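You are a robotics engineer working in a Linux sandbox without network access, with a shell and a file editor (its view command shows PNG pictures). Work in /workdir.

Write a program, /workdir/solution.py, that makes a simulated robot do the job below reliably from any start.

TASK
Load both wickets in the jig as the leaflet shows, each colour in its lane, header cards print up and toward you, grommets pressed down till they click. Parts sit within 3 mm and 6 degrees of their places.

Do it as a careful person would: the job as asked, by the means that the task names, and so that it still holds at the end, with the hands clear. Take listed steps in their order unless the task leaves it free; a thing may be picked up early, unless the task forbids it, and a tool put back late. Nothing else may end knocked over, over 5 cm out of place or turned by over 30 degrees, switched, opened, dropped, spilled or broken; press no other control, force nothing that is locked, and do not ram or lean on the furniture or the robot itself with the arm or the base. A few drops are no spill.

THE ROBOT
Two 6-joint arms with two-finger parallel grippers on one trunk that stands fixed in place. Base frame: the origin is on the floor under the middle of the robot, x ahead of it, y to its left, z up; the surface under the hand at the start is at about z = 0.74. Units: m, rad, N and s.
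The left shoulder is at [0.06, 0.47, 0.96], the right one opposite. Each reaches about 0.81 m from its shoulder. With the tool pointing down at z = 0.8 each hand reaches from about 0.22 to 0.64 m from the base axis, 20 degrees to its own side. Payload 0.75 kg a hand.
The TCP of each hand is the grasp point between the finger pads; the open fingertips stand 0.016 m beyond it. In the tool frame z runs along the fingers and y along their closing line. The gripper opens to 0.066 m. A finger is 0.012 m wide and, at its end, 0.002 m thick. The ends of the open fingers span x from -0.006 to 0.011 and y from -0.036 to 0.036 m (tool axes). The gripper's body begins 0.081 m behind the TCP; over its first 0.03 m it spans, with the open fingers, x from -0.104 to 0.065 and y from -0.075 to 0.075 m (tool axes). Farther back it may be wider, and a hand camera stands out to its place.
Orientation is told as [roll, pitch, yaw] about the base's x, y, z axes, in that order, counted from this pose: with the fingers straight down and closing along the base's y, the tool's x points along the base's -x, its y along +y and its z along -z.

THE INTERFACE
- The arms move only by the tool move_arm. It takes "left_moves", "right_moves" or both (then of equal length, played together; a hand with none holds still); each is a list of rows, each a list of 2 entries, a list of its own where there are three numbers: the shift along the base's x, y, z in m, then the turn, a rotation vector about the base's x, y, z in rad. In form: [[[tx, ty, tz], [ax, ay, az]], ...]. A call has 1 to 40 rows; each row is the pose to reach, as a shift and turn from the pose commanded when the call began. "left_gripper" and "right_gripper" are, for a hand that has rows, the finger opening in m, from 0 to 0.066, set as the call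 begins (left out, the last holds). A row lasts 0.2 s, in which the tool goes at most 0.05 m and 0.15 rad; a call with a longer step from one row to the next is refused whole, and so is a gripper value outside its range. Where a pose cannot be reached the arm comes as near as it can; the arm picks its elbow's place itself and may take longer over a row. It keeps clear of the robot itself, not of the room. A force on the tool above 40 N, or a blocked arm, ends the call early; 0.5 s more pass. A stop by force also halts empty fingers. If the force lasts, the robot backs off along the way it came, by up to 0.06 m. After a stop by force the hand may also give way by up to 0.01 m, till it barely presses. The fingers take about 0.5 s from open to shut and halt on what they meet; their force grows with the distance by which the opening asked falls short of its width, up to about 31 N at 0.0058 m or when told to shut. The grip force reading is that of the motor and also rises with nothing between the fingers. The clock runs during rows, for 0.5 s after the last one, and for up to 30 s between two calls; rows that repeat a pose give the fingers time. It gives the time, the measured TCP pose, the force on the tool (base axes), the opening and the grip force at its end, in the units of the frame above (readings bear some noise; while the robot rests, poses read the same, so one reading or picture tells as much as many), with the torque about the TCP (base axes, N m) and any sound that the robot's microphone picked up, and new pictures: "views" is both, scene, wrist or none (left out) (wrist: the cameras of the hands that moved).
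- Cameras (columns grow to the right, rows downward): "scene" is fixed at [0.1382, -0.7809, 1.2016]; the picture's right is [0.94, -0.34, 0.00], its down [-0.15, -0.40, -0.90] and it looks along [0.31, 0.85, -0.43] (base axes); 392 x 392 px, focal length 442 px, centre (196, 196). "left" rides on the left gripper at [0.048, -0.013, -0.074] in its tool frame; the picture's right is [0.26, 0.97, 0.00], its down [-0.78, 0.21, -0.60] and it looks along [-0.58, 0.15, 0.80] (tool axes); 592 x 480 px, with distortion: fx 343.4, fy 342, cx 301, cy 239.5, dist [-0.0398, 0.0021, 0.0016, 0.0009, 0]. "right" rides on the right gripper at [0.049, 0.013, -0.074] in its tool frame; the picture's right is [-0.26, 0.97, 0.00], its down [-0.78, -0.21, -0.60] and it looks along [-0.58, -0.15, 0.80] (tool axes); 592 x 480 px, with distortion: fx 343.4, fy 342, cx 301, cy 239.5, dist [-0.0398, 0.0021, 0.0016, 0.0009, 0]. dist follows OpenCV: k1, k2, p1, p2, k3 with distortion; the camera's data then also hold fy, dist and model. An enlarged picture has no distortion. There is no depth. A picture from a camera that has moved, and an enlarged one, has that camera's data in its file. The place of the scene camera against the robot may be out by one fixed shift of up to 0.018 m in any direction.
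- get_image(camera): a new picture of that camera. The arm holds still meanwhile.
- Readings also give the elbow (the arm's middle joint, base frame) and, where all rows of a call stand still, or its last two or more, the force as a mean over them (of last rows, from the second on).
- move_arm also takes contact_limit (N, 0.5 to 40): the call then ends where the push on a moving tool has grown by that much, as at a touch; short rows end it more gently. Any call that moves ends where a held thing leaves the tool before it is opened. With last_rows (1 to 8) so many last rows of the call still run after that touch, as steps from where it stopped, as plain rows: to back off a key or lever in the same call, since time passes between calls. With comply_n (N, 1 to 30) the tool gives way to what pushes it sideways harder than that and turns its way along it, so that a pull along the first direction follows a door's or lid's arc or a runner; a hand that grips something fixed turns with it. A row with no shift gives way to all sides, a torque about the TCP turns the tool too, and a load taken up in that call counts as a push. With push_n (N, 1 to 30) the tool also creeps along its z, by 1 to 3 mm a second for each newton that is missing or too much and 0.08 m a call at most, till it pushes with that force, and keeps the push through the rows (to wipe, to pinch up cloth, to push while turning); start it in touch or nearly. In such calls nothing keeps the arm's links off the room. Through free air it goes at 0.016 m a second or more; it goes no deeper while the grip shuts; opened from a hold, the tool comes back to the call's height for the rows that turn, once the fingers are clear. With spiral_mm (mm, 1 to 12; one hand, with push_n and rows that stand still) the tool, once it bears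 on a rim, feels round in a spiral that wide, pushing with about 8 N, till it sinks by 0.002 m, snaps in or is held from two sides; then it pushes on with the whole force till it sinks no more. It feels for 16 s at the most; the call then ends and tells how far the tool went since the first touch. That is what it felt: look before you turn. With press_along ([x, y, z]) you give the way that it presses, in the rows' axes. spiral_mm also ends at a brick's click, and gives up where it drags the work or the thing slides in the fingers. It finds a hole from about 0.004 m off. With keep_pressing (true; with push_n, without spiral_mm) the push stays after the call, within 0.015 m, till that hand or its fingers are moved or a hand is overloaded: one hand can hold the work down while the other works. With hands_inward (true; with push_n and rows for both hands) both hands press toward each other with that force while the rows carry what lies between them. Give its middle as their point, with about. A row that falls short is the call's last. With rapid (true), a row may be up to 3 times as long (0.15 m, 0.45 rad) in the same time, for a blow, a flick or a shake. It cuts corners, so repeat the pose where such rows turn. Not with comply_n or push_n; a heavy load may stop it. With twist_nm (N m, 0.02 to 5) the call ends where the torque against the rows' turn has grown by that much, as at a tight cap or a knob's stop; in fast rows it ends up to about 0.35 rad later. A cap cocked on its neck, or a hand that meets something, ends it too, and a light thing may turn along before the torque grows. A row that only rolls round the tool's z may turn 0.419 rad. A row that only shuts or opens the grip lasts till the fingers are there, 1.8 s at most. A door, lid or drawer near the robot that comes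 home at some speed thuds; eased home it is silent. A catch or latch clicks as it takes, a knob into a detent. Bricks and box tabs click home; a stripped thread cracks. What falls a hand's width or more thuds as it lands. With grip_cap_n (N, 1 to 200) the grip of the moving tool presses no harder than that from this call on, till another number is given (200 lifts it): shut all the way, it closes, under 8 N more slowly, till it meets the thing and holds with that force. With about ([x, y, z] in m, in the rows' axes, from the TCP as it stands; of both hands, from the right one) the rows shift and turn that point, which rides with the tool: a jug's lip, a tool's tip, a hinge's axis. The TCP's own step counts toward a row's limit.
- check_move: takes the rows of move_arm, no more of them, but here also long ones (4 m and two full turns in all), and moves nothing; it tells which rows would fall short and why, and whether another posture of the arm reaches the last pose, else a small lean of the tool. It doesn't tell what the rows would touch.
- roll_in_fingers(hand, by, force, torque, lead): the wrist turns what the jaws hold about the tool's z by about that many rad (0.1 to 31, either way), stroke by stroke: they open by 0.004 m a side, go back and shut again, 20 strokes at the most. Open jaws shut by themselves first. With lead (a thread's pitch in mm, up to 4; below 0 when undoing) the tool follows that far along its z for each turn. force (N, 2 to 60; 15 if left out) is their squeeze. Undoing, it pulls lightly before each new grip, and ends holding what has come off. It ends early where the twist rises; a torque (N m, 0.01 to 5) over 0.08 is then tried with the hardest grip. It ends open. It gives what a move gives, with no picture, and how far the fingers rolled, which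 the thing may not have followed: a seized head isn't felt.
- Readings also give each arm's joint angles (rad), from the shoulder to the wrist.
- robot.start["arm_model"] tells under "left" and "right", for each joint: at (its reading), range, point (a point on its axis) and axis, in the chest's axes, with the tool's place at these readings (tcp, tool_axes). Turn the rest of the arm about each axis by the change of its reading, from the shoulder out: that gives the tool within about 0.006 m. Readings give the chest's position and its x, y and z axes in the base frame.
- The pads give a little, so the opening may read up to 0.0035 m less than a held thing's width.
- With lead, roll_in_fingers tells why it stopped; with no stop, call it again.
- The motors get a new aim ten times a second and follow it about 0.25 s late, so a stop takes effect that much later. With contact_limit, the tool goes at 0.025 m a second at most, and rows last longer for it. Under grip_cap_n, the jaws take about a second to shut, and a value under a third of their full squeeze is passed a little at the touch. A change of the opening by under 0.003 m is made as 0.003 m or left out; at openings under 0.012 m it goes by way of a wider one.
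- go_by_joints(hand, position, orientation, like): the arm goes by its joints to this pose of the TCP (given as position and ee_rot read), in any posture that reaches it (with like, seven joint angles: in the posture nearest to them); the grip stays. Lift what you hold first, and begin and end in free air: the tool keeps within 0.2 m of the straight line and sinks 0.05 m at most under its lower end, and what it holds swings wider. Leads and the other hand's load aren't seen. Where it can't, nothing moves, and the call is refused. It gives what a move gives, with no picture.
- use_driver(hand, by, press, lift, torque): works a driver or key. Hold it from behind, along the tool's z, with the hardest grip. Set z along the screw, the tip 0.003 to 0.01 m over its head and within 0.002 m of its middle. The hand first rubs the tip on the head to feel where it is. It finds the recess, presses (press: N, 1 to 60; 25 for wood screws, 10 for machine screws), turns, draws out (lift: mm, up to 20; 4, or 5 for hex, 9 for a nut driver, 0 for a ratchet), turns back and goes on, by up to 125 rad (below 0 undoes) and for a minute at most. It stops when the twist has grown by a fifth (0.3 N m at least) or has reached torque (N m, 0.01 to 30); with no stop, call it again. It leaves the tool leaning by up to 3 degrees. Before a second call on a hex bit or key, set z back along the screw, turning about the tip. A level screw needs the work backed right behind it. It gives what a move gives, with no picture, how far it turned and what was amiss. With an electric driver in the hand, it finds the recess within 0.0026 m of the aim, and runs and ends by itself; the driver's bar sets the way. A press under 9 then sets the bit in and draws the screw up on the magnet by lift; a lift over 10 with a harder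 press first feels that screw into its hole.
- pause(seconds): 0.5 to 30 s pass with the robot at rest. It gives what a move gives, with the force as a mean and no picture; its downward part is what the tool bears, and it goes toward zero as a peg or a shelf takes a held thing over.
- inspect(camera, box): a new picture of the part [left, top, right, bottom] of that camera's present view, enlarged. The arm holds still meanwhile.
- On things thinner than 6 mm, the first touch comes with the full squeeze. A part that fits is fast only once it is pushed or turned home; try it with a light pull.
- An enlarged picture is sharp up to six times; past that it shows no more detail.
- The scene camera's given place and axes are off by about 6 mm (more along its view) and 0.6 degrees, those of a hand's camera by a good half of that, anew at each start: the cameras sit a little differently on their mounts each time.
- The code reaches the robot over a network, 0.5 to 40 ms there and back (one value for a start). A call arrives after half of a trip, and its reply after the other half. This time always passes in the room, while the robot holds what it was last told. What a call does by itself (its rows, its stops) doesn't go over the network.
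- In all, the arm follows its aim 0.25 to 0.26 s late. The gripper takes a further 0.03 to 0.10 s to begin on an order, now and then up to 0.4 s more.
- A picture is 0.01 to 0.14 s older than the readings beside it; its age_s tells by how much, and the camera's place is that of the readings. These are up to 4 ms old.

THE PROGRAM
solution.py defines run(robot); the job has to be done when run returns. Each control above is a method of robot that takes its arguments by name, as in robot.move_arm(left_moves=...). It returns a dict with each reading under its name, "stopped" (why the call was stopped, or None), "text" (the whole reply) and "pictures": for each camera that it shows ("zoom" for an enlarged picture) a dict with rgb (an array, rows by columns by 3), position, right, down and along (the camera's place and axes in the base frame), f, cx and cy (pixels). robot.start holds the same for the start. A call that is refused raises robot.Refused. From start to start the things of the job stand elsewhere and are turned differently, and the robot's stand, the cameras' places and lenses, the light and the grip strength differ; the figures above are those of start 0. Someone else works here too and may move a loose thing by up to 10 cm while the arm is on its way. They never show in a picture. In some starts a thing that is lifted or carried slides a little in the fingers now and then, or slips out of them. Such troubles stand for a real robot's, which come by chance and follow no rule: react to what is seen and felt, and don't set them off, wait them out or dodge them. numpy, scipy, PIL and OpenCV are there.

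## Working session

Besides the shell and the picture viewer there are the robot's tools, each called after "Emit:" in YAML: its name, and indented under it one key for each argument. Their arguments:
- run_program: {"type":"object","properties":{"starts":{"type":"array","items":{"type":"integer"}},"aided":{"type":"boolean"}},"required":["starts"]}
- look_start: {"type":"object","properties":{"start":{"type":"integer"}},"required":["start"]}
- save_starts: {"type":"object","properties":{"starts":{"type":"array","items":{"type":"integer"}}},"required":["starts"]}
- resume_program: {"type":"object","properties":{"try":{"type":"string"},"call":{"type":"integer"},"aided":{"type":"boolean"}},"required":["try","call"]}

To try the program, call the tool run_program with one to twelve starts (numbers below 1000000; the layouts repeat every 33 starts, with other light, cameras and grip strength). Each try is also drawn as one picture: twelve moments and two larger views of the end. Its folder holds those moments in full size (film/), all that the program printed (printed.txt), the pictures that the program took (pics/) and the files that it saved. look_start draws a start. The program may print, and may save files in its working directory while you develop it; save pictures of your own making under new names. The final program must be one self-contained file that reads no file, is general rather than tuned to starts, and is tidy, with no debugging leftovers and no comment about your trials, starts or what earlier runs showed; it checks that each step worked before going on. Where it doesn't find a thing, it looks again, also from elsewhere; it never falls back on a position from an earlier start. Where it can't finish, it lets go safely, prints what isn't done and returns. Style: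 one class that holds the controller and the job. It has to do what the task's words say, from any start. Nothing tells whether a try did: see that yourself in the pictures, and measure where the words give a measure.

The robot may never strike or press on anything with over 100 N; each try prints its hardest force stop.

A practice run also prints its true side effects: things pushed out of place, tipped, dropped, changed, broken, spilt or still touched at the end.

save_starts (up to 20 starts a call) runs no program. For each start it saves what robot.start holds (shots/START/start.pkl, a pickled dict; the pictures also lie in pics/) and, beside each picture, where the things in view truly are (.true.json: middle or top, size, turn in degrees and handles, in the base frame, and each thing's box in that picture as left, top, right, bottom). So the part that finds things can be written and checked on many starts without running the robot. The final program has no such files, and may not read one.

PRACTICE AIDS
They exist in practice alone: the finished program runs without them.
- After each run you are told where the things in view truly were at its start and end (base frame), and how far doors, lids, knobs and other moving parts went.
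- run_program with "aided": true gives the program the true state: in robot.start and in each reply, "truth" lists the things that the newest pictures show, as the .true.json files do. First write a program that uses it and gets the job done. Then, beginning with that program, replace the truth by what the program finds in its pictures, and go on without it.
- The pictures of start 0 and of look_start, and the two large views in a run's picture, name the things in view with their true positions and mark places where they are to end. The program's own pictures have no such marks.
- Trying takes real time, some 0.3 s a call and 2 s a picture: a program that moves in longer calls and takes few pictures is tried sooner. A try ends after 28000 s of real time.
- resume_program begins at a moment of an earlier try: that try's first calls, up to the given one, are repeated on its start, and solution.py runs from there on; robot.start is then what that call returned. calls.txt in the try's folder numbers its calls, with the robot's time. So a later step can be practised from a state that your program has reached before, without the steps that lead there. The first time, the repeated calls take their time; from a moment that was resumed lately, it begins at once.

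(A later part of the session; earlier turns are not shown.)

```bash
cd /workdir; sed -n 420,800p dev/core.py
```

```text
            start = self.links(arm, arm.command)[-1]
            poses = self.links(arm, np.array(rows[:40]))[-1]
            turns = twist(poses @ inverse(start))[:, 3:]
            count = int(np.argmax(np.append(length(turns) > 2.6, True)))
            moves = [[(pose[:3, 3] - start[:3, 3]).tolist(), turn.tolist()] for pose, turn in zip(poses, turns[:count])]
            self.read(self.robot.move_arm(**{arm.side + "_moves": moves}, **options))
            arm.command, rows = rows[count - 1], rows[count:]
            if self.reply["stopped"]:
                reason = self.reply["stopped"]
                self.anchor(arm)
                raise Trouble(f"the {arm.side} arm was stopped: {reason}")

    def commands(self, arm, path, extra=0.0):
        """The commands that take the joints from where they are through these readings."""
        commands = []
        for last, q in zip([arm.q, *path], path):
            arm.ways = np.where(abs(q - last) > 0.0003, np.sign(q - last), arm.ways)
            commands += [last + self.lead(last, arm.ways) + extra] * (not commands) + [q + self.lead(q, arm.ways) + extra]
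        return commands

    def glide(self, arm, pose, stride=0.008, opening=None):
        """Moves the tool straight to a pose. What the command leads by beyond the rule is kept up."""
        start = self.tool(arm)
        step = twist(inverse(start) @ pose)
        count = int(max(length(step[:3]), length(step[3:]) / 5) / stride) + 1
        shares = np.arange(1, count + 1)[:, None] / count
        path = self.joints_for(arm, start @ frame(shares * step[:3], shares * step[3:]))[0]
        commands = self.commands(arm, path, np.clip(arm.command - arm.q - self.lead(arm.q, arm.ways), -0.012, 0.012))
        self.follow(arm, commands + commands[-1:] * 2, opening=opening)

    def rise(self, arm, height, stride=0.008, opening=None):
        """Moves the tool straight up, or down."""
        self.glide(arm, raised(self.tool(arm), height), stride, opening)

    def nod(self, arm, height):
        """Lifts or lowers the tool by the shoulder alone, so that the shoulder's friction can't throw it off sideways."""
        before, step = self.lead(arm.q, arm.ways), np.zeros(6)
        step[1] = height / self.jacobian(arm, arm.q)[2, 1]
        arm.ways[1] = np.sign(step[1])
        self.follow(arm, [arm.command + step + self.lead(arm.q, arm.ways) - before] * 2, 0.008)

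    def miss(self, arm, pose, point):
        """The shift of a point that rides with the tool, and the turn, still needed to reach a tool pose."""
        tool = self.tool(arm)
        return np.append(apply(pose, point) - apply(tool, point), twist(pose @ inverse(tool))[3:])

    def settle(self, arm, pose, point=TIP):
        """Brings the tool to within a few millimetres of a pose in free air."""
        for attempt in range(7):
            miss = self.miss(arm, pose, point)
            if length(miss[:3]) < 0.0025 + 0.0003 * attempt and length(miss[3:]) < 0.02:
                return
            if attempt == 3:
                self.anchor(arm)
            self.glide(arm, pose)
        raise Trouble(f"the {arm.side} arm stays off its aim")

    def correction(self, arm, pose, point):
        """A step of the joints with little friction against a point's level miss, at the price of a slight lean."""
        light, weights, step = [0, 3, 4, 5], np.array([1, 1, 0, 0.02, 0.02, 0.1]), np.zeros(6)
        miss = self.miss(arm, pose, point).reshape(2, 3) @ arm.base[:3, :3]
        jacobian = self.jacobian(arm, arm.q, point)[:, light]
        step[light] = np.linalg.lstsq(jacobian * weights[:, None], miss.ravel() * weights, None)[0]
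        arm.ways = np.where(abs(step) > 0.0003, np.sign(step), arm.ways)
        return 0.7 * np.clip(step, -0.02, 0.02)

    def trim(self, arm, pose, point, tolerance, attempts=12):
        """Takes out a point's level miss."""
        for attempt in range(attempts):
            if length(self.miss(arm, pose, point)[:2]) < tolerance * (1 + attempt / 12):
                return
            self.follow(arm, [arm.command + self.correction(arm, pose, point)] * 2)

    def sink(self, arm, pose, point, stride=0.002):
        """Lowers the tool till a point is at a pose's height. False if it stays above."""
        for _ in range(3):
            if self.miss(arm, pose, point)[2] < -0.001:
                self.rise(arm, self.miss(arm, pose, point)[2], stride)
        return self.miss(arm, pose, point)[2] > -0.002

    def approach(self, arm, pose, point, tolerance):
        """Comes down on a pose in small steps, so that all joints are under way and a point is on its line."""
        self.settle(arm, raised(pose, 0.008), point)
        for height, slack in ((0.004, 1.6), (0, 1)):
            self.rise(arm, min(self.miss(arm, pose, point)[2] + height, -0.001), 0.002)
            self.trim(arm, pose, point, slack * tolerance)

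    def set_fingers(self, arm, opening, squeeze=200):
        self.follow(arm, [arm.command] * 3, opening=opening, grip_cap_n=squeeze)

    # ---------------------------------------------------------------- collisions

    def of_kind(self, *kinds):
        return [thing for thing in self.things if thing.kind in kinds]

    def solids(self, without=()):
        """The solids of all known things but the given ones."""
        return solids_of(thing for thing in self.things if not any(thing is other for other in without))

    @staticmethod
    def hand_spheres(opening):
        """Spheres (x, y, z, radius) that cover the gripper, in the tool frame."""
        spheres = []
        for rise in (0.001, 0.004, 0.009, 0.015, 0.023, 0.033, 0.046, 0.062, 0.080):
            z = TIP[2] - rise
            front, rear, inner, outer = (np.interp(-z, -FINGER[:, 0], column) for column in FINGER[:, 1:].T)
            radius = (outer - inner) / 2
            for x, side in product(np.linspace(front + radius, rear - radius, 3), (1, -1)):
                spheres.append((x, side * (opening / 2 + inner + radius), z, radius))
        spheres += [(x, y, -0.096, 0.020) for x, y in grid((-0.014, 0.014), np.linspace(-0.061, 0.061, 7))]
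        spheres += [(0.054, y, -0.083, 0.016) for y in (-0.015, 0, 0.015)] + [(0.035, 0, -0.09, 0.01)]
        spheres += [(x, y, -0.118, 0.025) for x, y in grid((-0.085, -0.06), (-0.008, 0.008))]
        spheres += [(0, 0, z, 0.042) for z in (-0.135, -0.17, -0.205)]
        return np.array(spheres)

    @staticmethod
    def part_spheres(kind, pose):
        """Spheres that cover a part at this pose."""
        low, high = BOXES[kind]
        radius = (high - low).min() / 2
        spots = [np.linspace(a + radius, b - radius, 1 + int(np.ceil((b - a - 2 * radius) / 0.012 - 1e-6)))
                 for a, b in zip(low, high)]
        centres = apply(pose, grid(*spots))
        return np.column_stack([centres, np.full(len(centres), radius)])

    @staticmethod
    def clearance(poses, spheres, solids, floor=0.0):
        """The least gap between the spheres, carried by each pose, and the solids or the floor."""
        centres = apply(poses.astype(np.float32), spheres[:, :3])
        gap = centres[..., 2] - floor
        bounds = corners([centres.reshape(-1, 3).min(0), centres.reshape(-1, 3).max(0)])
        for solid in solids.astype(np.float32):
            if (bounds @ solid[:, :3].T + solid[:, 3]).min(0).max() < 0.07:
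                gap = np.minimum(gap, np.maximum.reduce([centres @ plane[:3] + plane[3] for plane in solid]))
        return (gap - spheres[:, 3]).min(-1)

    def travel(self, arm, goal, opening=None):
        """Goes through free air to these joint readings, rising as far as the way needs."""
        spheres = self.hand_spheres(max(arm.opening, opening or 0))
        if arm.held:
            spheres = np.vstack([spheres, self.part_spheres(arm.held.kind, arm.grip)])
        solids = self.solids(without=[arm.held])
        ends = self.tool(arm, np.array([arm.q, goal]))
        best = None
        for height in (0, 0.06, 0.09, 0.12, 0.15, 0.18, 0.22, 0.26):
            raised = frame(np.outer(np.maximum(height - ends[:, 2, 3], 0), (0, 0, 1))) @ ends
            high = [q if np.allclose(pose, end) else self.joints_for(arm, pose)[0]
                    for q, pose, end in zip((arm.q, goal), raised, ends)]
            gap = self.clearance(self.tool(arm, np.linspace(*high, 40)), spheres, solids).min()
            if best is None or gap > best[0] + 0.002:
                best = gap, high
            if gap > 0.025:
                break
        route = [arm.q, *best[1], goal]
        route = [q for last, q in zip(route, route[1:]) if abs(q - last).max() > 1e-6] + [goal]
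        self.follow(arm, self.commands(arm, route), 0.025 if arm.held else 0.045, opening)

    def park(self, arm):
        """Takes an arm out of the way, high on its own side."""
        pose = arm.base @ frame((0.27, arm.outward * 0.52, TABLE_Z + 0.26)) @ DOWN
        goal = self.joints_for(arm, pose)[0]
        if abs(goal - arm.q).max() > 0.15:
            self.travel(arm, goal)

    def take_turn(self, arm):
        """Parks the other arm, so that this one has the table to itself."""
        for other in self.arms:
            if other is not arm:
                self.park(other)
        self.active = arm

    # ---------------------------------------------------------------- pictures

    def look(self, arm):
        """A rectified picture from the hand's camera, with what is needed to measure in it."""
        self.follow(arm, [arm.command], views="wrist")
        picture = self.reply["pictures"][arm.side]
        image = cv2.remap(picture["rgb"].astype(np.float32), *arm.rectify, cv2.INTER_CUBIC, borderMode=cv2.BORDER_REPLICATE)
        view = Record(arm=arm, q=arm.q, opening=arm.opening, image=cv2.GaussianBlur(image, (0, 0), 0.7),
                      focal=arm.focal, centre=arm.centre, camera=self.tool(arm) @ arm.mount)
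        self.mask_fingers(view)
        return view

    @staticmethod
    def mask_fingers(view):
        """Notes which pixels of a view show the room, not the fingers."""
        fingers = np.array([planes(block) for block in finger_blocks(view.opening)])
        view.free = cv2.erode(np.float32(~silhouette(view, view.arm.mount, fingers)), np.ones((9, 9)), borderValue=0)

    def mask_known(self, view):
        """Blanks out the leaflet and the edges of all known things in a view, lest they pass for a lost thing."""
        solids = self.solids()
        view.free[silhouette(view, view.camera, solids_of(self.of_kind("leaflet")))] = 0
        for thing in self.things:
            points = self.visible_edges(view, thing.kind, thing.pose, solids, 2)[0]
            for column, row in project(view, apply(inverse(view.camera) @ thing.pose, points)):
                cv2.circle(view.free, (round(column), round(row)), 2, 0, -1)

    def learn_table_colour(self, view):
        """Takes the commonest near-grey colour on the table as the camera's white balance."""
        arm = view.arm
        spots = apply(arm.base, grid(np.arange(0.22, 0.6, 0.004), np.arange(-0.4, 0.5, 0.004), [TABLE_Z]))
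        pixels = project(view, apply(inverse(view.camera), spots))
        shades = np.log(sample(view.image, pixels[None])[0][sample(view.free, pixels[None])[0] > 0.9] + 4)
        tints = shades[:, [0, 2]] - shades[:, 1:2]
        counts, reds, blues = np.histogram2d(*tints.T, np.arange(-0.2, 0.14, 0.01))
        red, blue = np.unravel_index(cv2.GaussianBlur(counts, (0, 0), 1.5).argmax(), counts.shape)
        common = length(tints - (reds[red] + 0.005, blues[blue] + 0.005)) < 0.035
        arm.table_colour = np.percentile(shades[common], 60, axis=0).astype(np.float32)

    @staticmethod
    def likeness(view, kind):
        """How well each pixel has the thing's colour, from -1 to 1; 0 where the fingers are."""
        red, green, blue = cv2.split(np.log(np.maximum(view.image, 0) + 4) - view.arm.table_colour)
        want_red, want_blue, darkest = COLOURS[kind]
        red, blue, strength = red - green, blue - green, float(np.hypot(want_red, want_blue))
        along, across = (red * want_red + blue * want_blue) / strength, (red * want_blue - blue * want_red) / strength
        glare = np.clip((view.image.min(-1) - 190) / 50, 0, 1) * (kind in WADS)
        miss = np.maximum(0.55 * strength * (1 - glare) - along, 0) + np.maximum(along - 1.3 * strength - 0.05, 0)
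        miss = (miss / 0.06) ** 2 + (across / (0.1 if darkest > 0 else 0.05 + 0.12 * strength) / (1 + glare)) ** 2
        miss += (np.minimum(green - darkest, 0) / 0.1) ** 2
        return (2 * np.exp(-miss / 2) - 1) * view.free

    @staticmethod
    def edge_field(view, free):
        """Per pixel, the direction of any edge as a doubled-angle vector of length up to 1."""
        dx, dy = (cv2.Sobel(view.image, cv2.CV_32F, *order, scale=1 / 8) for order in ((1, 0), (0, 1)))
        xx, yy, xy = ((a * b) @ np.ones(3, np.float32) for a, b in ((dx, dx), (dy, dy), (dx, dy)))
        return np.dstack([xx - yy, 2 * xy]) * (free / (xx + yy + 60))[..., None]

    # ---------------------------------------------------------------- measuring

    @staticmethod
    def visible_edges(view, kind, pose, solids, spacing):
        """Points on a thing's visible edges, about spacing pixels apart, and the edges' directions."""
        eye = view.camera[:3, 3]
        local_eye = apply(inverse(pose), eye)
        points, directions = [np.zeros((0, 3))], [np.zeros((0, 3))]
        for start, end in outline(kind, local_eye):
            span, distance = length(end - start), length((start + end) / 2 - local_eye)
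            count = max(1, int(span / distance * view.focal / spacing))
            points.append(start + np.outer((np.arange(count) + 0.5) / count, end - start))
            directions.append(np.tile((end - start) / span, (count, 1)))
        points, directions = np.vstack(points), np.vstack(directions)
        seen = ~hidden(eye, apply(pose, points), solids)
        return points[seen], directions[seen]

    def locate(self, kind, guess, views, spread, pivot=None, without=()):
        """Fits a thing's edges to the views.

        spread holds the six standard deviations of the guess along and about the pivot's axes.
        The result tells the pose, the share of visible edge points that met an edge (support),
        their number, the share of the top that has the right colour, and the fit's information.
        """
        pivot = guess @ frame(BOXES[kind].mean(0)) if pivot is None else pivot
        spread, seat = np.asarray(spread, float), inverse(pivot) @ guess
        solids = self.solids(without) if kind != "fingers" else np.zeros((0, 6, 4))
        clues = [self.clues(view, kind, guess, solids) for view in views]
        shifts = self.random.normal(size=(1500, 6)) * spread
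        shifts[0] = 0
        for blur, scatter in ((6, 0.3), (3, 0.12), (2, 0.05), (1.2, 0)):
            poses = pivot @ frame(shifts[:, :3], shifts[:, 3:]) @ seat
            score = sum(self.agreement(clue, poses, blur) for clue in clues)
            score = score / max(score.max(), 1e-6) - 0.004 * ((shifts / spread) ** 2).sum(1)
            best = shifts[np.argsort(-score)[:40]]
            shifts = np.repeat(best, 20, 0)
            shifts += self.random.normal(size=shifts.shape) * spread * scatter * (np.arange(len(shifts)) % 20 > 0)[:, None]
        fits = [self.refine(kind, clues, pivot, seat, shift, spread, solids) for shift in (best[0], best[12], np.zeros(6))]
        return max(fits, key=lambda fit: fit.merit)

    def clues(self, view, kind, pose, solids):
        """What one view offers for finding a thing near this pose."""
        free = view.free if kind != "fingers" else cv2.erode(np.ones_like(view.free), np.ones((9, 9)), borderValue=0)
        points, directions = self.visible_edges(view, kind, pose, solids, 12)
        clue = Record(view=view, free=free, field=self.edge_field(view, free), points=points, directions=directions,
                      colour=None)
        if kind in COLOURS and kind != "leaflet" and view.arm.table_colour is not None:
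            low, high = BOXES[kind]
            inset = np.linspace(0.2, 0.8, 4) if kind == "grommet" else np.linspace(0.06, 0.94, 6)
            face = low + grid(inset, inset, [1]) * (high - low)
            clue.face = face[~hidden(view.camera[:3, 3], apply(pose, face), solids)]
            clue.colour = self.likeness(view, kind) if len(clue.face) else None
        return clue

    @staticmethod
    def agreement(clue, poses, blur):
        """How well a view's edges and colours agree with each of the poses."""
        if not len(clue.points):
            return np.zeros(len(poses))
        poses = (inverse(clue.view.camera) @ poses).astype(np.float32)
        pixels = project(clue.view, apply(poses, clue.points))
        du, dv = np.moveaxis(project(clue.view, apply(poses, clue.points + 0.001 * clue.directions)) - pixels, -1, 0)
        field = sample(cv2.GaussianBlur(clue.field, (0, 0), blur), pixels)
        score = ((field[..., 0] * (dv * dv - du * du) - field[..., 1] * 2 * du * dv) / (du * du + dv * dv + 1e-9)).sum(1)
        score *= 1 + blur / 2
        if clue.colour is not None:
            colour = sample(cv2.GaussianBlur(clue.colour, (0, 0), blur / 2), project(clue.view, apply(poses, clue.face)))
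            score += 0.4 * len(clue.points) * colour.mean(1)
        return score

    def refine(self, kind, clues, pivot, seat, shift, spread, solids):
        """Draws a pose onto the nearest edges by robust least squares."""
        pose = pivot @ frame(shift[:3], shift[3:]) @ seat
        edges = [self.visible_edges(clue.view, kind, pose, solids, 5) for clue in clues]
        for reach in (5, 3, 2, 2):
            moved = pivot @ frame(shift[:3], shift[3:])
            found = [self.edge_offsets(clue, moved @ seat, *edge, moved[:3, 3], reach) for clue, edge in zip(clues, edges)]
            slopes, offsets, weights = (np.concatenate(column) for column in zip(*found))
            slopes = (slopes.reshape(-1, 2, 3) @ pivot[:3, :3]).reshape(-1, 6)
            step = np.zeros(6)
            for _ in range(5):
                weighted = slopes.T * weights / (1 + ((slopes @ step - offsets) / (0.25 * reach)) ** 2)
                step = np.linalg.solve(weighted @ slopes + np.diag(spread ** -2), weighted @ offsets - shift / spread ** 2)
            shift = shift + step
        pose = pivot @ frame(shift[:3], shift[3:]) @ seat
        colours = [sample(clue.colour, project(clue.view, apply(inverse(clue.view.camera) @ pose, clue.face))[None])[0]
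                   for clue in clues if clue.colour is not None]
        colours = np.concatenate(colours + [[]])
        met = (weights > 0) & (abs(slopes @ step - offsets) < 1)
        return Record(pose=pose, support=met.sum() / max(len(met), 1), count=len(met), merit=2 * met.sum() - len(met), pivot=moved,
                      colour=np.mean(colours[colours != 0] > 0) if colours.any() else 1.0, information=weighted @ slopes)

    @staticmethod
    def edge_offsets(clue, pose, points, directions, centre, reach):
        """For edge points in view: how their pixels move with the pose, and the way to the picture's edge."""
        view = clue.view
        local = apply(inverse(view.camera) @ pose, points)
        pixels = project(view, local)
        along = project(view, apply(inverse(view.camera) @ pose, points + 1e-4 * directions)) - pixels
        normals = along[:, ::-1] * (1, -1) / (length(along)[:, None] + 1e-12)
        steps = np.arange(-reach - 1, reach + 1.1, 0.5)
        lines = pixels[:, None] + normals[:, None] * steps[:, None]
        seen = (local[:, 2] > 0.02) & (sample(clue.free, lines).min(1) > 0.5) if len(points) else []
        if not np.any(seen):
            return np.zeros((0, 6)), np.zeros(0), np.zeros(0)
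        profile = sample(view.image, lines[seen])
        strength = length(profile[:, 2:] - profile[:, :-2])
        before, at, after = strength[:, :-2], strength[:, 1:-1], strength[:, 2:]
        peaks = at * (at >= before) * (at > after) * np.exp(-0.5 * (steps[2:-2] / reach) ** 2)
        best = np.arange(len(peaks)), peaks.argmax(1)
        bend = np.minimum(before[best] - 2 * at[best] + after[best], -1e-6)
        offsets = steps[2:-2][best[1]] + np.clip(0.25 * (before[best] - after[best]) / bend, -0.5, 0.5)
        weights = np.clip((at[best] - 4) / 12, 0, 1) * (peaks[best] > 0)
        local, normals = local[seen], normals[seen]
        slope = np.column_stack([normals, -(normals * local[:, :2]).sum(1) / local[:, 2]]) * view.focal / local[:, 2:]
        slope = slope @ view.camera[:3, :3].T
        return np.hstack([slope, np.cross(apply(pose, points[seen]) - centre, slope)]), offsets, weights

    def candidates(self, kind, views, area, height, most, without=()):
        """Level poses, best first, at which a thing's colour and size show in the area (low and high x, y)."""
        box = BOXES[kind] * ((0.06, 1, 0) if kind == "leaflet" else 1)  # the leaflet is known by its foot
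        cell = 0.002 if kind == "grommet" else 0.003
        xs, ys = (np.arange(low, high, cell) for low, high in np.transpose(area))
        spots = grid(xs, ys, [height + box[1, 2]])
        solids = self.solids(without)
        total, seen = np.zeros((2, len(xs), len(ys)), np.float32)
        coarse = grid(xs[::3], ys[::3], [height + box[1, 2]])
        for view in views:
            local = apply(inverse(view.camera), spots)
            pixels = project(view, local).reshape(len(xs), len(ys), 2)
            clear = np.float32(~hidden(view.camera[:3, 3], coarse, solids)).reshape(len(xs[::3]), -1)
            weight = cv2.resize(clear, (len(ys), len(xs))) * ((0.35 / length(local)) ** 3).reshape(total.shape)
            total += weight * sample(self.likeness(view, kind), pixels)
            seen += weight * sample(view.free, pixels)
        evidence = total / (seen + 0.05)
        half, rim = (box[1, :2] - box[0, :2]) / 2, 0.007
        size = int(np.ceil((length(half) + rim) / cell))
        offsets = grid(np.arange(-size, size + 1) * cell, np.arange(-size, size + 1) * cell, [0])
        best, turn = np.full((2,) + total.shape, -9.0)
        for angle in [0] if kind == "grommet" else np.radians(np.arange(-90, 90, 4)):
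            outside = (abs(apply(spin(2, -angle), offsets)[:, :2]) - half).max(1).reshape(2 * size + 1, -1)
            inner, outer = outside < 0, (outside > 0.001) & (outside < rim)
            kernel = np.float32(0.6 * inner / inner.sum() - 0.4 * outer / outer.sum())
            score = cv2.filter2D(evidence, -1, kernel, borderType=cv2.BORDER_CONSTANT)
            turn[score > best], best = angle, np.maximum(best, score)
        poses, spots = [], spots.reshape(total.shape + (3,))
        while len(poses) < most and best.max() > 0.2:
            peak = np.unravel_index(best.argmax(), best.shape)
            pose = frame(spots[peak], (0, 0, turn[peak]))
            poses.append(pose @ frame(-np.append(box[:, :2].mean(0), box[1, 2])))
            best[(abs((spots - spots[peak]) @ pose[:3, :2]) < 1.5 * half).all(-1)] = -9
```

```bash
cd /workdir; sed -n 800,1200p dev/core.py
```

```text
            best[(abs((spots - spots[peak]) @ pose[:3, :2]) < 1.5 * half).all(-1)] = -9
        return poses

    # ---------------------------------------------------------------- calibration

    def viewpoint(self, arm, target, distance, yaw, lean):
        """Joint readings that aim the camera at a point, with the hand as near to this yaw and lean as can be."""
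        yaws, leans = grid(np.radians(np.arange(-180, 180, 10)), np.radians(np.arange(-50, 51, 5))).T
        aimed = frame(-apply(arm.mount, (0, -0.05 * distance, distance)))
        poses = frame(target) @ spin(2, yaws) @ spin(1, -leans) @ DOWN @ aimed
        q, room = self.joints_for(arm, poses)
        usable = np.flatnonzero((room > 0.02) & (poses[:, 2, 3] > 0.11))
        if len(usable):
            usable = usable[self.clearance(poses[usable], self.hand_spheres(OPEN), self.solids()) > 0.025]
        if not len(usable):
            return None
        return q[usable[np.argmin((wrap(yaws - yaw) ** 2 + (3 * (leans - lean)) ** 2)[usable])]]

    def look_at(self, arm, target, distance, yaw, lean):
        """A view of a point, or None where the arm can't get one."""
        for farther in (0, 0.05, 0.1, 0.2):
            q = self.viewpoint(arm, target, distance + farther, yaw, lean)
            if q is not None:
                self.take_turn(arm)
                self.travel(arm, q, None if arm.held else OPEN)
                return self.look(arm)
        return None

    def note_sighting(self, view, kind, fit):
        """Keeps the camera pose that a fit to the jig or the fingers implies, and calibrates anew."""
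        seen = inverse(view.camera) @ fit.pivot
        lever = np.eye(6)
        lever[:3, 3:] = np.cross(np.eye(3), -inverse(seen)[:3, 3])
        floor = lever @ np.diag(np.repeat([0.0002, 0.0005], 3) ** 2) @ lever.T
        doubt = np.linalg.inv(fit.information + np.eye(6)) + floor
        view.arm.sightings.append(Record(q=view.q, of_jig=kind == "jig", seen=seen, seat=inverse(fit.pose) @ fit.pivot,
                                         weight=np.linalg.cholesky(np.linalg.inv(doubt)).T))
        self.calibrate(view.arm)
        view.camera = self.tool(view.arm, view.q) @ view.arm.mount
        self.mask_fingers(view)

    def calibrate(self, arm):
        """Fits the arm's place, its joint offsets and its camera's mount to all its sightings."""
        q, of_jig, seen, seat, weight = (np.array([getattr(sighting, key) for sighting in arm.sightings])
                                         for key in ("q", "of_jig", "seen", "seat", "weight"))
        doubts = np.array([1, 1, 0.005, 0.002, 0.002, 1] + [0.025] * 6 + [0.004] * 3 + [0.01] * 3)
        expected = np.append(twist(arm.base) * (1, 1, 0, 0, 0, 1) - (0, 0, TABLE_Z, 0, 0, 0), np.zeros(12))

        def adopt(values):
            arm.base, arm.offsets = frame(values[:3], values[3:6]), values[6:12]
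            arm.mount = arm.given_mount @ frame(values[12:15], values[15:])

        def residuals(values):
            adopt(values)
            cameras = np.where(of_jig[:, None, None], self.tool(arm, q), np.eye(4)) @ arm.mount
            errors = np.einsum("nij,nj->ni", weight, twist(inverse(cameras @ seen) @ seat))
            errors /= (1 + (errors ** 2).sum(1, keepdims=True) / 36) ** 0.25
            return np.append(errors, (values - expected) / doubts)

        start = np.concatenate([twist(arm.base), arm.offsets, twist(inverse(arm.given_mount) @ arm.mount)])
        adopt(least_squares(residuals, start, x_scale=1e-3, max_nfev=30).x)

    def find_jig(self, arm):
        """Looks for the jig with an arm that isn't calibrated yet, and ties the arm to the jig's frame."""
        known = self.of_kind("jig")
        middle = np.array((-0.07, 0, 0) if known else (0.44, 0.04, 0))
        for x, y, yaw in ((0, 0, 0), (0, 0.1, 0.3), (0, -0.12, -0.3), (0.06, 0, -0.6 * arm.outward)):
            view = self.look_at(arm, middle + (x, y, 0), 0.40, yaw, -0.3)
            if view is None:
                continue
            self.learn_table_colour(view)
            if not arm.sightings:
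                tool = self.tool(arm, view.q)
                fit = self.locate("fingers", tool, [view], [0.003] * 3 + [0.008] * 3, tool @ frame(TIP))
                if fit.support < 0.6:
                    continue
                self.note_sighting(view, "fingers", fit)
            area = [middle[:2] - 0.35, middle[:2] + 0.35]
            for guess in [np.eye(4)] if known else self.candidates("jig", [view], area, 0, 1):
                fit = self.locate("jig", guess, [view], (0.012, 0.012, 0.012, 0.03, 0.03, 0.05), without=known)
                if fit.support > 0.7 and fit.count > 80 and abs(heading(fit.pose)) < 0.6:
                    change = inverse(fit.pose)
                    arm.base, view.camera = change @ arm.base, change @ view.camera
                    fit.pivot, fit.pose = change @ fit.pivot, np.eye(4)
                    self.note_sighting(view, "jig", fit)
                    if not known:
                        self.add("jig", np.eye(4))
                        for other in self.arms:
                            other.base = arm.base
                    return view
        raise Trouble("the jig wasn't found")

    def sight_jig(self, view, doubt):
        """Adds a view's sight of the jig to the calibration; doubt is how far (m) it may be from its place."""
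        spread = np.array([1, 1, 0.7, 2, 2, 3]) * doubt
        fit = self.locate("jig", np.eye(4), [view], spread, without=self.of_kind("jig"))
        if fit.support > 0.6 and fit.count > 60:
            self.note_sighting(view, "jig", fit)
            return True
        return False

    def prepare_arm(self, arm):
        """Calibrates an arm on views of the jig from many sides. Returns the views."""
        views, sighted = [self.find_jig(arm)], 1
        for x, y, distance, yaw, lean in ((-0.06, 0, 0.30, -30, -10), (-0.04, 0, 0.26, -70, 0), (-0.03, 0.03, 0.24, -20, 20),
                                          (-0.02, 0.02, 0.22, 25, 0), (-0.06, 0.03, 0.27, 70, -15), (-0.05, 0, 0.26, 140, -35),
                                          (-0.01, -0.02, 0.22, -50, 25), (0, 0.04, 0.21, 0, -5),
                                          (-0.05, 0, 0.32, 10, 10), (-0.05, 0, 0.30, -50, -20), (-0.05, 0.05, 0.28, 45, -20)):
            view = self.look_at(arm, (x, y * arm.outward, JIG_TOP), distance, np.radians(yaw) * arm.outward, np.radians(lean))
            if view and self.sight_jig(view, 0.008 if sighted < 4 else 0.003):
                views.append(view)
                sighted += 1
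            if sighted == 9:
                break
        if sighted < 6:
            raise Trouble(f"the {arm.side} arm couldn't be calibrated")
        for view in views:
            view.camera = self.tool(arm, view.q) @ arm.mount
        return views

    def overview(self, arm, turn=0.0):
        """Views of this arm's half of the table."""
        spots = ((0.33, 0.04), (0.56, 0.04), (0.57, 0.24), (0.33, 0.26), (0.33, 0.47), (0.54, 0.44))
        views = [self.look_at(arm, apply(arm.base, (x, y * arm.outward + 0.03, TABLE_Z)), 0.38, turn, -0.35) for x, y in spots]
        return [view for view in views if view]

    # ---------------------------------------------------------------- survey

    def exposure(self, view, kind, pose, solids):
        """How well a view shows a thing: the nearer and the more complete, the better."""
        points = self.visible_edges(view, kind, pose, solids[:0], 12)[0]
        local = apply(inverse(view.camera) @ pose, points)
        shown = sample(view.free, project(view, local)[None])[0] * (local[:, 2] > 0.02)
        return np.mean(shown * ~hidden(view.camera[:3, 3], apply(pose, points), solids)) ** 3 / length(local).mean()

    def fit_resting(self, kind, guess, views, doubt, without=()):
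        """Fits a thing that may be off its guess by doubt (m) along the table, but hardly in height or tilt."""
        points = apply(guess, corners(BOXES[kind]))
        reach = min(length((points - points.mean(0))[:, :2]).max(), 0.12)
        turn = 1e-4 if kind == "grommet" and guess[2, 2] > 0.7 else doubt / reach
        tilt = 0.02 if kind == "wicket" else 0.005
        return self.locate(kind, guess, views, (doubt, doubt, 0.0015, tilt, tilt, turn), frame(points.mean(0)), without)

    def fit_anyhow(self, kind, guess, views, doubt, without=()):
        """Fits a thing whose ends may be off its guess by doubt (m) in any direction."""
        half = np.ptp(BOXES[kind], axis=0) / 2
        turns = (0.1, 0.1, 1e-4) if kind == "grommet" else doubt / np.sqrt(half @ half - half ** 2)
        return self.locate(kind, guess, views, (doubt, doubt, doubt, *turns), without=without)

    def recognise(self, kind, guess, views, fitter, doubt):
        """Fits a thing, either way round, to the views that show it best. None unless it fits well."""
        solids = self.solids()
        views = sorted(views, key=lambda view: -self.exposure(view, kind, guess, solids))[:3]
        middle = frame(BOXES[kind].mean(0))
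        ways = [guess, guess @ middle @ spin(2, np.pi) @ inverse(middle)][:1 + (kind in FLAT)]
        fit = max((fitter(kind, way, views, doubt) for way in ways), key=lambda fit: fit.merit)
        return fit if fit.support > 0.5 and fit.count > 20 and fit.colour > 0.4 and not self.taken(kind, fit.pose) else None

    def taken(self, kind, pose):
        """Whether a thing at this pose would have its middle in a known thing."""
        spots = [(apply(inverse(thing.pose), middle_of(kind, pose)), BOXES[thing.kind]) for thing in self.things]
        return any((spot > low).all() and (spot < high).all() for spot, (low, high) in spots)

    def covers(self, kind, pose):
        """Whether a thing at this pose would lie over or under a known one of its kind."""
        spots = [apply(inverse(thing.pose), middle_of(kind, pose)) for thing in self.of_kind(kind)]
        return any(((spot > BOXES[kind][0]) & (spot < BOXES[kind][1]))[:2].all() for spot in spots)

    def add(self, kind, pose, astray=False):
        """Notes a thing; astray tells that it no longer lies where it did at the start."""
        self.things.append(Record(kind=kind, pose=pose, astray=astray, placed=False, snapped=False))
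        return self.things[-1]

    def forget(self, thing):
        """Strikes a thing that isn't where it was; a wicket may have gone together with its holder."""
        self.last_seen = middle_of(thing.kind, thing.pose) * (1, 1, 0)
        gone = [thing] + [holder for holder in self.of_kind("holder")
                          if thing.kind == "wicket" and length(holder.pose[:3, 3] - thing.pose[:3, 3]) < 0.01]
        self.things = [other for other in self.things if not any(other is item for item in gone)]

    def missing(self):
        """The kinds of which too few things are known."""
        return [kind for kind, count in COUNTS.items() if len(self.of_kind(kind)) < count]

    def survey(self, views, area, kinds):
        """Adds the things of these kinds that lie level in the area, on the table or on a card rest."""
        for kind in filter(COLOURS.get, kinds):
            leaflet = kind == "leaflet"
            guesses = [guess for height in ((REST_TOP, 0) if kind in CARDS else (0,))
                       for guess in self.candidates(kind, views, BEHIND_JIG if leaflet else area, height, COUNTS[kind] + 2)
                       if not self.taken(kind, guess) and (not leaflet or abs(heading(guess)) < 0.6)]
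            fits = [self.recognise(kind, guess, views, self.fit_resting, 0.012 if leaflet else 0.004) for guess in guesses]
            for fit in sorted(filter(None, fits), key=lambda fit: -fit.merit):
                if kind in self.missing() and not self.covers(kind, fit.pose):
                    card = self.add(kind, fit.pose)
                    if kind == "backing" and card.pose[2, 3] > REST_TOP / 2 and len(self.of_kind("rest")) < 2:
                        self.add("rest", card.pose @ frame((-0.03, 0, -REST_TOP)))

    def check_holders(self):
        """Takes a close look for a missing wicket at each holder that isn't known to have one."""
        for holder in self.of_kind("holder"):
            guess = raised(holder.pose, SLOT_FLOOR)
            if "wicket" in self.missing() and not self.taken("wicket", guess):
                wicket = self.add("wicket", guess)
                middle, yaw = middle_of("wicket", guess), wrap(2 * heading(guess)) / 2
                view = self.look_at(self.nearest_arm(middle), middle, 0.22, yaw, -0.2)
                if not (view and self.measure(wicket, view, 0.002)):
                    self.things.pop()

    def dropped(self, kind, seat, spots, relief):
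        """The poses in which a part comes to rest on a relief when it is let down at each x, y and yaw."""
        seat = frame(-middle_of(kind, seat)) @ seat
        spheres = np.float32(self.part_spheres(kind, seat))
        tips = np.cross(spheres[:, :3] / np.maximum(abs(spheres[:, :3]).max(0), 0.02) ** 2, (0, 0, 1))
        poses = frame(spots * (1, 1, 0), spots * (0, 0, 1))
        for step in np.geomspace(0.008, 0.0002, 22):  # the side that bears is raised till the middle lies lowest
            centres = apply(np.float32(poses), spheres[:, :3])
            needs = sample(relief.heights, (centres[..., 1::-1] - relief.corner[::-1]) / relief.cell) - centres[..., 2]
            poses = poses @ frame(turn=step * tips)[needs.argmax(1)]
        poses[:, 2, 3] = needs.max(1) + spheres[0, 3]
        return poses @ seat

    def likely_poses(self, kind, seat, views, area, relief):
        """The few distinct poses of a dropped part in the area that agree best with the views."""
        alike = solids_of(thing for thing in self.things if kind in COLOURS and thing.kind in COLOURS
                          and length(np.subtract(COLOURS[thing.kind], COLOURS[kind])[:2]) < 0.2)
        clues = [self.clues(view, kind, frame(view.camera[:3, 3] * (1, 1, 0)) @ seat, alike[:0]) for view in views]
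        for clue in clues:
            if clue.colour is not None:
                clue.colour[silhouette(clue.view, clue.view.camera, alike) & (clue.colour > 0)] = 0
        size = np.ptp(BOXES[kind], axis=0).max()
        spots = self.random.uniform([*area[0], -np.pi], [*area[1], np.pi], (15000 + int(6e5 * np.ptp(area, axis=0).prod()), 3))
        for blur, keep, scatter in ((6, 1000, 0.004), (4, 400, 0.002), (2.5, 400, 0)):
            poses = [self.dropped(kind, seat, some, relief) for some in np.array_split(spots, 1 + len(spots) // 10000)]
            scores = np.concatenate([sum(self.agreement(clue, some, blur) for clue in clues) for some in poses])
            best = np.argsort(-scores)[:keep]
            poses, spots = np.concatenate(poses)[best], np.repeat(spots[best], 15, 0)
            spots += self.random.normal(size=spots.shape) * scatter * np.array([1, 1, 2 / size])
        distinct = []
        while len(poses) and len(distinct) < 3:
            distinct.append(poses[0])
            poses = poses[length(middle_of(kind, poses) - middle_of(kind, poses[0])) > 0.012]
        return distinct

    def best_fit(self, kind, views, area):
        """The best fit, or None, of a thing that lies anyhow in the area: in its place, on the table or on others."""
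        xs, ys = (np.arange(low - 0.1, high + 0.1, 0.002) for low, high in np.transpose(area))
        heights = ground(grid(xs, ys), self.solids(without=self.of_kind("wicket", "leaflet")))
        relief = Record(heights=np.float32(heights).reshape(len(xs), -1), corner=np.float32([xs[0], ys[0]]), cell=0.002)
        guesses = [place.pose for place in self.places if place.kind == kind and not place.thing][:1]
        for seat in seats(kind):
            guesses += self.likely_poses(kind, seat, views, area, relief)
        fits = filter(None, (self.recognise(kind, guess, views, self.fit_anyhow, 0.003) for guess in guesses))
        return max(fits, key=lambda fit: fit.merit, default=None)

    def look_round(self, point, distance, turn):
        """Views of a point from three sides, with the known things blanked out."""
        arm = self.nearest_arm(point)
        views = [self.look_at(arm, point, distance, yaw + turn, lean) for yaw, lean in ((-0.8, -0.3), (0, -0.55), (0.8, -0.3))]
        views = [view for view in views if view]
        for view in views:
            self.mask_known(view)
        return views

    def gather(self, kind, views, area):
        """Adds a missing thing that shows in the views, if a closer look bears it out."""
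        fit = self.best_fit(kind, views, area)
        if fit:
            middle = middle_of(kind, fit.pose)
            views = self.look_round(middle, 0.16 + 0.5 * np.ptp(BOXES[kind], axis=0).max(), 0.3)
            fit = views and self.best_fit(kind, views, middle[:2] + [[-0.03], [0.03]])
        if fit and fit.support > 0.65:
            self.add(kind, fit.pose, astray=True)

    def nearest_arm(self, point):
        return min(self.arms, key=lambda arm: length(apply(arm.base, arm.shoulder) - point))

    def search(self):
        """Looks for the missing things: where one was last seen, then patch by patch over the whole table."""
        patches = apply(self.arms[0].base, grid((0.32, 0.57), np.arange(-0.46, 0.6, 0.21), [TABLE_Z]))
        patches = [self.last_seen, *patches[np.argsort(length(patches - self.last_seen))]]
        for turn, patch in product((0, 0.6), patches):
            if not self.missing() or not self.patience:
                return
            self.patience -= 1
            views, area = self.look_round(patch, 0.34, turn), patch[:2] + [[-0.14], [0.14]]
            for kind in self.missing() if views else ():
                if kind == "wicket":
                    self.check_holders()
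                if kind != "leaflet" and kind in self.missing():
                    self.gather(kind, views, area)
                if kind != "grommet" and kind in self.missing():
                    self.survey(views, area, [kind])

    # ---------------------------------------------------------------- planning

    @staticmethod
    def ways(kind):
        """The turns under which a part stays the same."""
        return spin(2, np.radians(np.arange(0, 360, {"grommet": 15, "wicket": 180}.get(kind, 360))))

    def holds(self, kind):
        """The ways to hold a part: tool poses in its frame, widths, costs and whether the camera faces the holes."""
        leans, around = np.radians(np.arange(-50, 51, 5)), np.radians(np.arange(0, 360, 15))
        if kind == "grommet":
            rows = grid([0], [0], [0.0065], around, leans, [0.014], [0])
        elif kind == "wicket":
            leans = np.radians(np.arange(-110, 111, 5))
            rows = np.vstack([grid([0], [0], [0.052, 0.07], [0, np.pi], leans, [0.036], [0]),
                              grid([0], [LEG_Y, -LEG_Y], [0.052, 0.07], around, leans, [0.004], [1.5])])
            rows[:, 6] += np.sin(rows[:, 3]) ** 2  # the camera measures a wicket badly edge on
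        else:
            middle = BOXES[kind][:, 0].mean()
            along = [0.004] if kind == "header" else np.arange(-0.06, 0.061, 0.015)
            rows = grid(middle + np.array(along), [0], [0.004 if kind in WADS else -0.002], [0, np.pi], leans, [0.056], [0])
            rows[:, 2] += 0.005 * abs(np.sin(rows[:, 4]))
            rows[:, 6] = ((rows[:, 0] - middle) / 0.035) ** 2
        yaws, leans, widths, costs = rows[:, 3:].T
        poses = frame(rows[:, :3]) @ spin(2, yaws) @ spin(1, -leans) @ DOWN @ frame((0, 0, 0.002 * (kind == "wicket")) - TIP)
        own = np.array([planes(block) for block in blocks(kind)])
        usable = self.room_for_hand(poses, widths, own, floor=-1) > 0.001
        return Record(poses=poses[usable], widths=widths[usable], costs=costs[usable],
                      facing=((yaws == 0) | (kind not in FLAT))[usable])

    @staticmethod
    def gape(width):
        """The opening with which the fingers pass a part of this width."""
        return min(width + 0.012, OPEN) if width else 0.0

    def room_for_hand(self, poses, widths, solids, floor=0.0):
        """The clearance of the hand at each pose, its fingers opened to pass these widths."""
        gaps = np.zeros(len(poses))
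        for width in np.unique(widths):
            gaps[widths == width] = self.clearance(poses[widths == width], self.hand_spheres(self.gape(width)), solids, floor)
        return gaps

    def strain(self, arm, kind, poses, holds, solids=None, care=0.6):
        """The cost of each hold (columns) on a part at each pose (rows); infinite where it can't be had.

        care is the weight of the tool's lean.
        """
        tools = poses[:, None] @ holds.poses
        q, room = self.joints_for(arm, tools)
        leans = np.arccos(np.clip(-tools[..., 2, 2], -1, 1))
        costs = 0.02 / (abs(room) + 0.02) + 0.05 * q[..., 5] ** 2 + 0.4 / q[..., 2] ** 4 + care * (leans ** 2 + 6 * leans ** 4)
        costs += sum(2 * np.exp(-(length(q - shunned) / 0.25) ** 2) for shunned in arm.shunned)
        costs[(room <= 0) | (leans > MOST_LEAN)] = np.inf
        if solids is not None:
            rows, columns = np.nonzero(costs < np.inf)
            tools, widths = tools[rows, columns], holds.widths[columns]
            bottoms = apply(poses, corners(BOXES[kind]))[rows, :, 2].min(-1)
            tips = apply(tools, finger_blocks(0)[0])[..., 2].min(-1)
            tools[:, 2, 3] += np.maximum(bottoms + 0.0015 - tips, 0)
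            gaps = np.minimum(*(self.room_for_hand(raised(tools, rise), widths, solids) for rise in (0, 0.02)))
            reachable = self.joints_for(arm, raised(tools, 0.06))[1] > -0.1
            tightness = 0.0005 / (np.maximum(gaps, 0) + 0.0005) - 2000 * np.minimum(gaps, 0)
            costs[rows, columns] += np.where((gaps > -0.003) & reachable, tightness, np.inf)
        return costs

    def grasp_for(self, thing, holds, solids):
        """The cheapest of the holds on a part where it lies, with either arm."""
        costs = [holds.costs + self.strain(arm, thing.kind, thing.pose[None], holds, solids)[0] for arm in self.arms]
        arm, hold = np.unravel_index(np.argmin(costs), np.shape(costs))
        return Record(cost=np.min(costs), arm=self.arms[arm], thing=thing, hold=holds.poses[hold], width=holds.widths[hold])

    def spots(self, kind, seat, solids):
        """Free places on the table or the jig at which a part can be put down so, and the costs of their crampedness."""
        spots = self.random.uniform((0.2, -0.3, -np.pi), (0.55, 0.4, np.pi), (12000, 3))
        poses = frame(apply(self.arms[0].base, spots * (1, 1, 0)) * (1, 1, 0), spots * (0, 0, 1))
        footing = apply(poses, np.clip(apply(seat, corners(BOXES[kind])), -0.04, 0.04))
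        on_jig = ((footing > BOXES["jig"][0]) & (footing < BOXES["jig"][1]))[..., :2].all((1, 2))
        poses[on_jig, 2, 3] = JIG_TOP
        spheres = self.part_spheres(kind, seat)
        gaps = self.clearance(poses, spheres, solids, floor=-1)
        if on_jig.any():
            gaps[on_jig] = self.clearance(poses[on_jig], spheres, solids[1:], floor=-1)
        free = np.flatnonzero(gaps > 0.008)[:1500]
        return poses[free] @ seat, 0.01 / gaps[free]

    def plan(self, thing, place, later=None):
        """The cheapest way to take a part to its place, straight or by a spot where it is put down first.

        With later, the solids that will be there when the part is due, it is only put down for now.
        """
        kind, holds, now = thing.kind, self.holds(thing.kind), self.solids(without=[thing])
        then = now if later is None else np.concatenate([now, later])
        ways, routes, picks, sets = self.ways(kind), [], {}, {}
        for arm in self.arms:
            ends = self.strain(arm, kind, place.pose @ ways, holds, then, 1.4) + np.where(holds.facing, 0, np.inf)
            picks[arm.side] = holds.costs + self.strain(arm, kind, thing.pose[None], holds, now)[0]
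            sets[arm.side] = holds.costs + ends.min(0)
            costs = picks[arm.side] + ends + (0 if later is None else np.inf)
            way, hold = np.unravel_index(costs.argmin(), costs.shape)
            routes.append(Record(cost=costs.min(), arm=arm, hold=hold, way=ways[way], spot=None))
        if min(route.cost for route in routes) > DETOUR + 1:
            spots, cramped = self.spots(kind, seats(kind)[0], then)
            for giver, taker in product(self.arms if len(spots) else [], repeat=2):
                chosen = np.arange(len(spots))
                for obstacles in (None, then):
                    first, second = (self.via(arm, kind, spots[chosen], holds, costs[arm.side], obstacles)
                                     for arm, costs in ((giver, picks), (taker, sets)))
```

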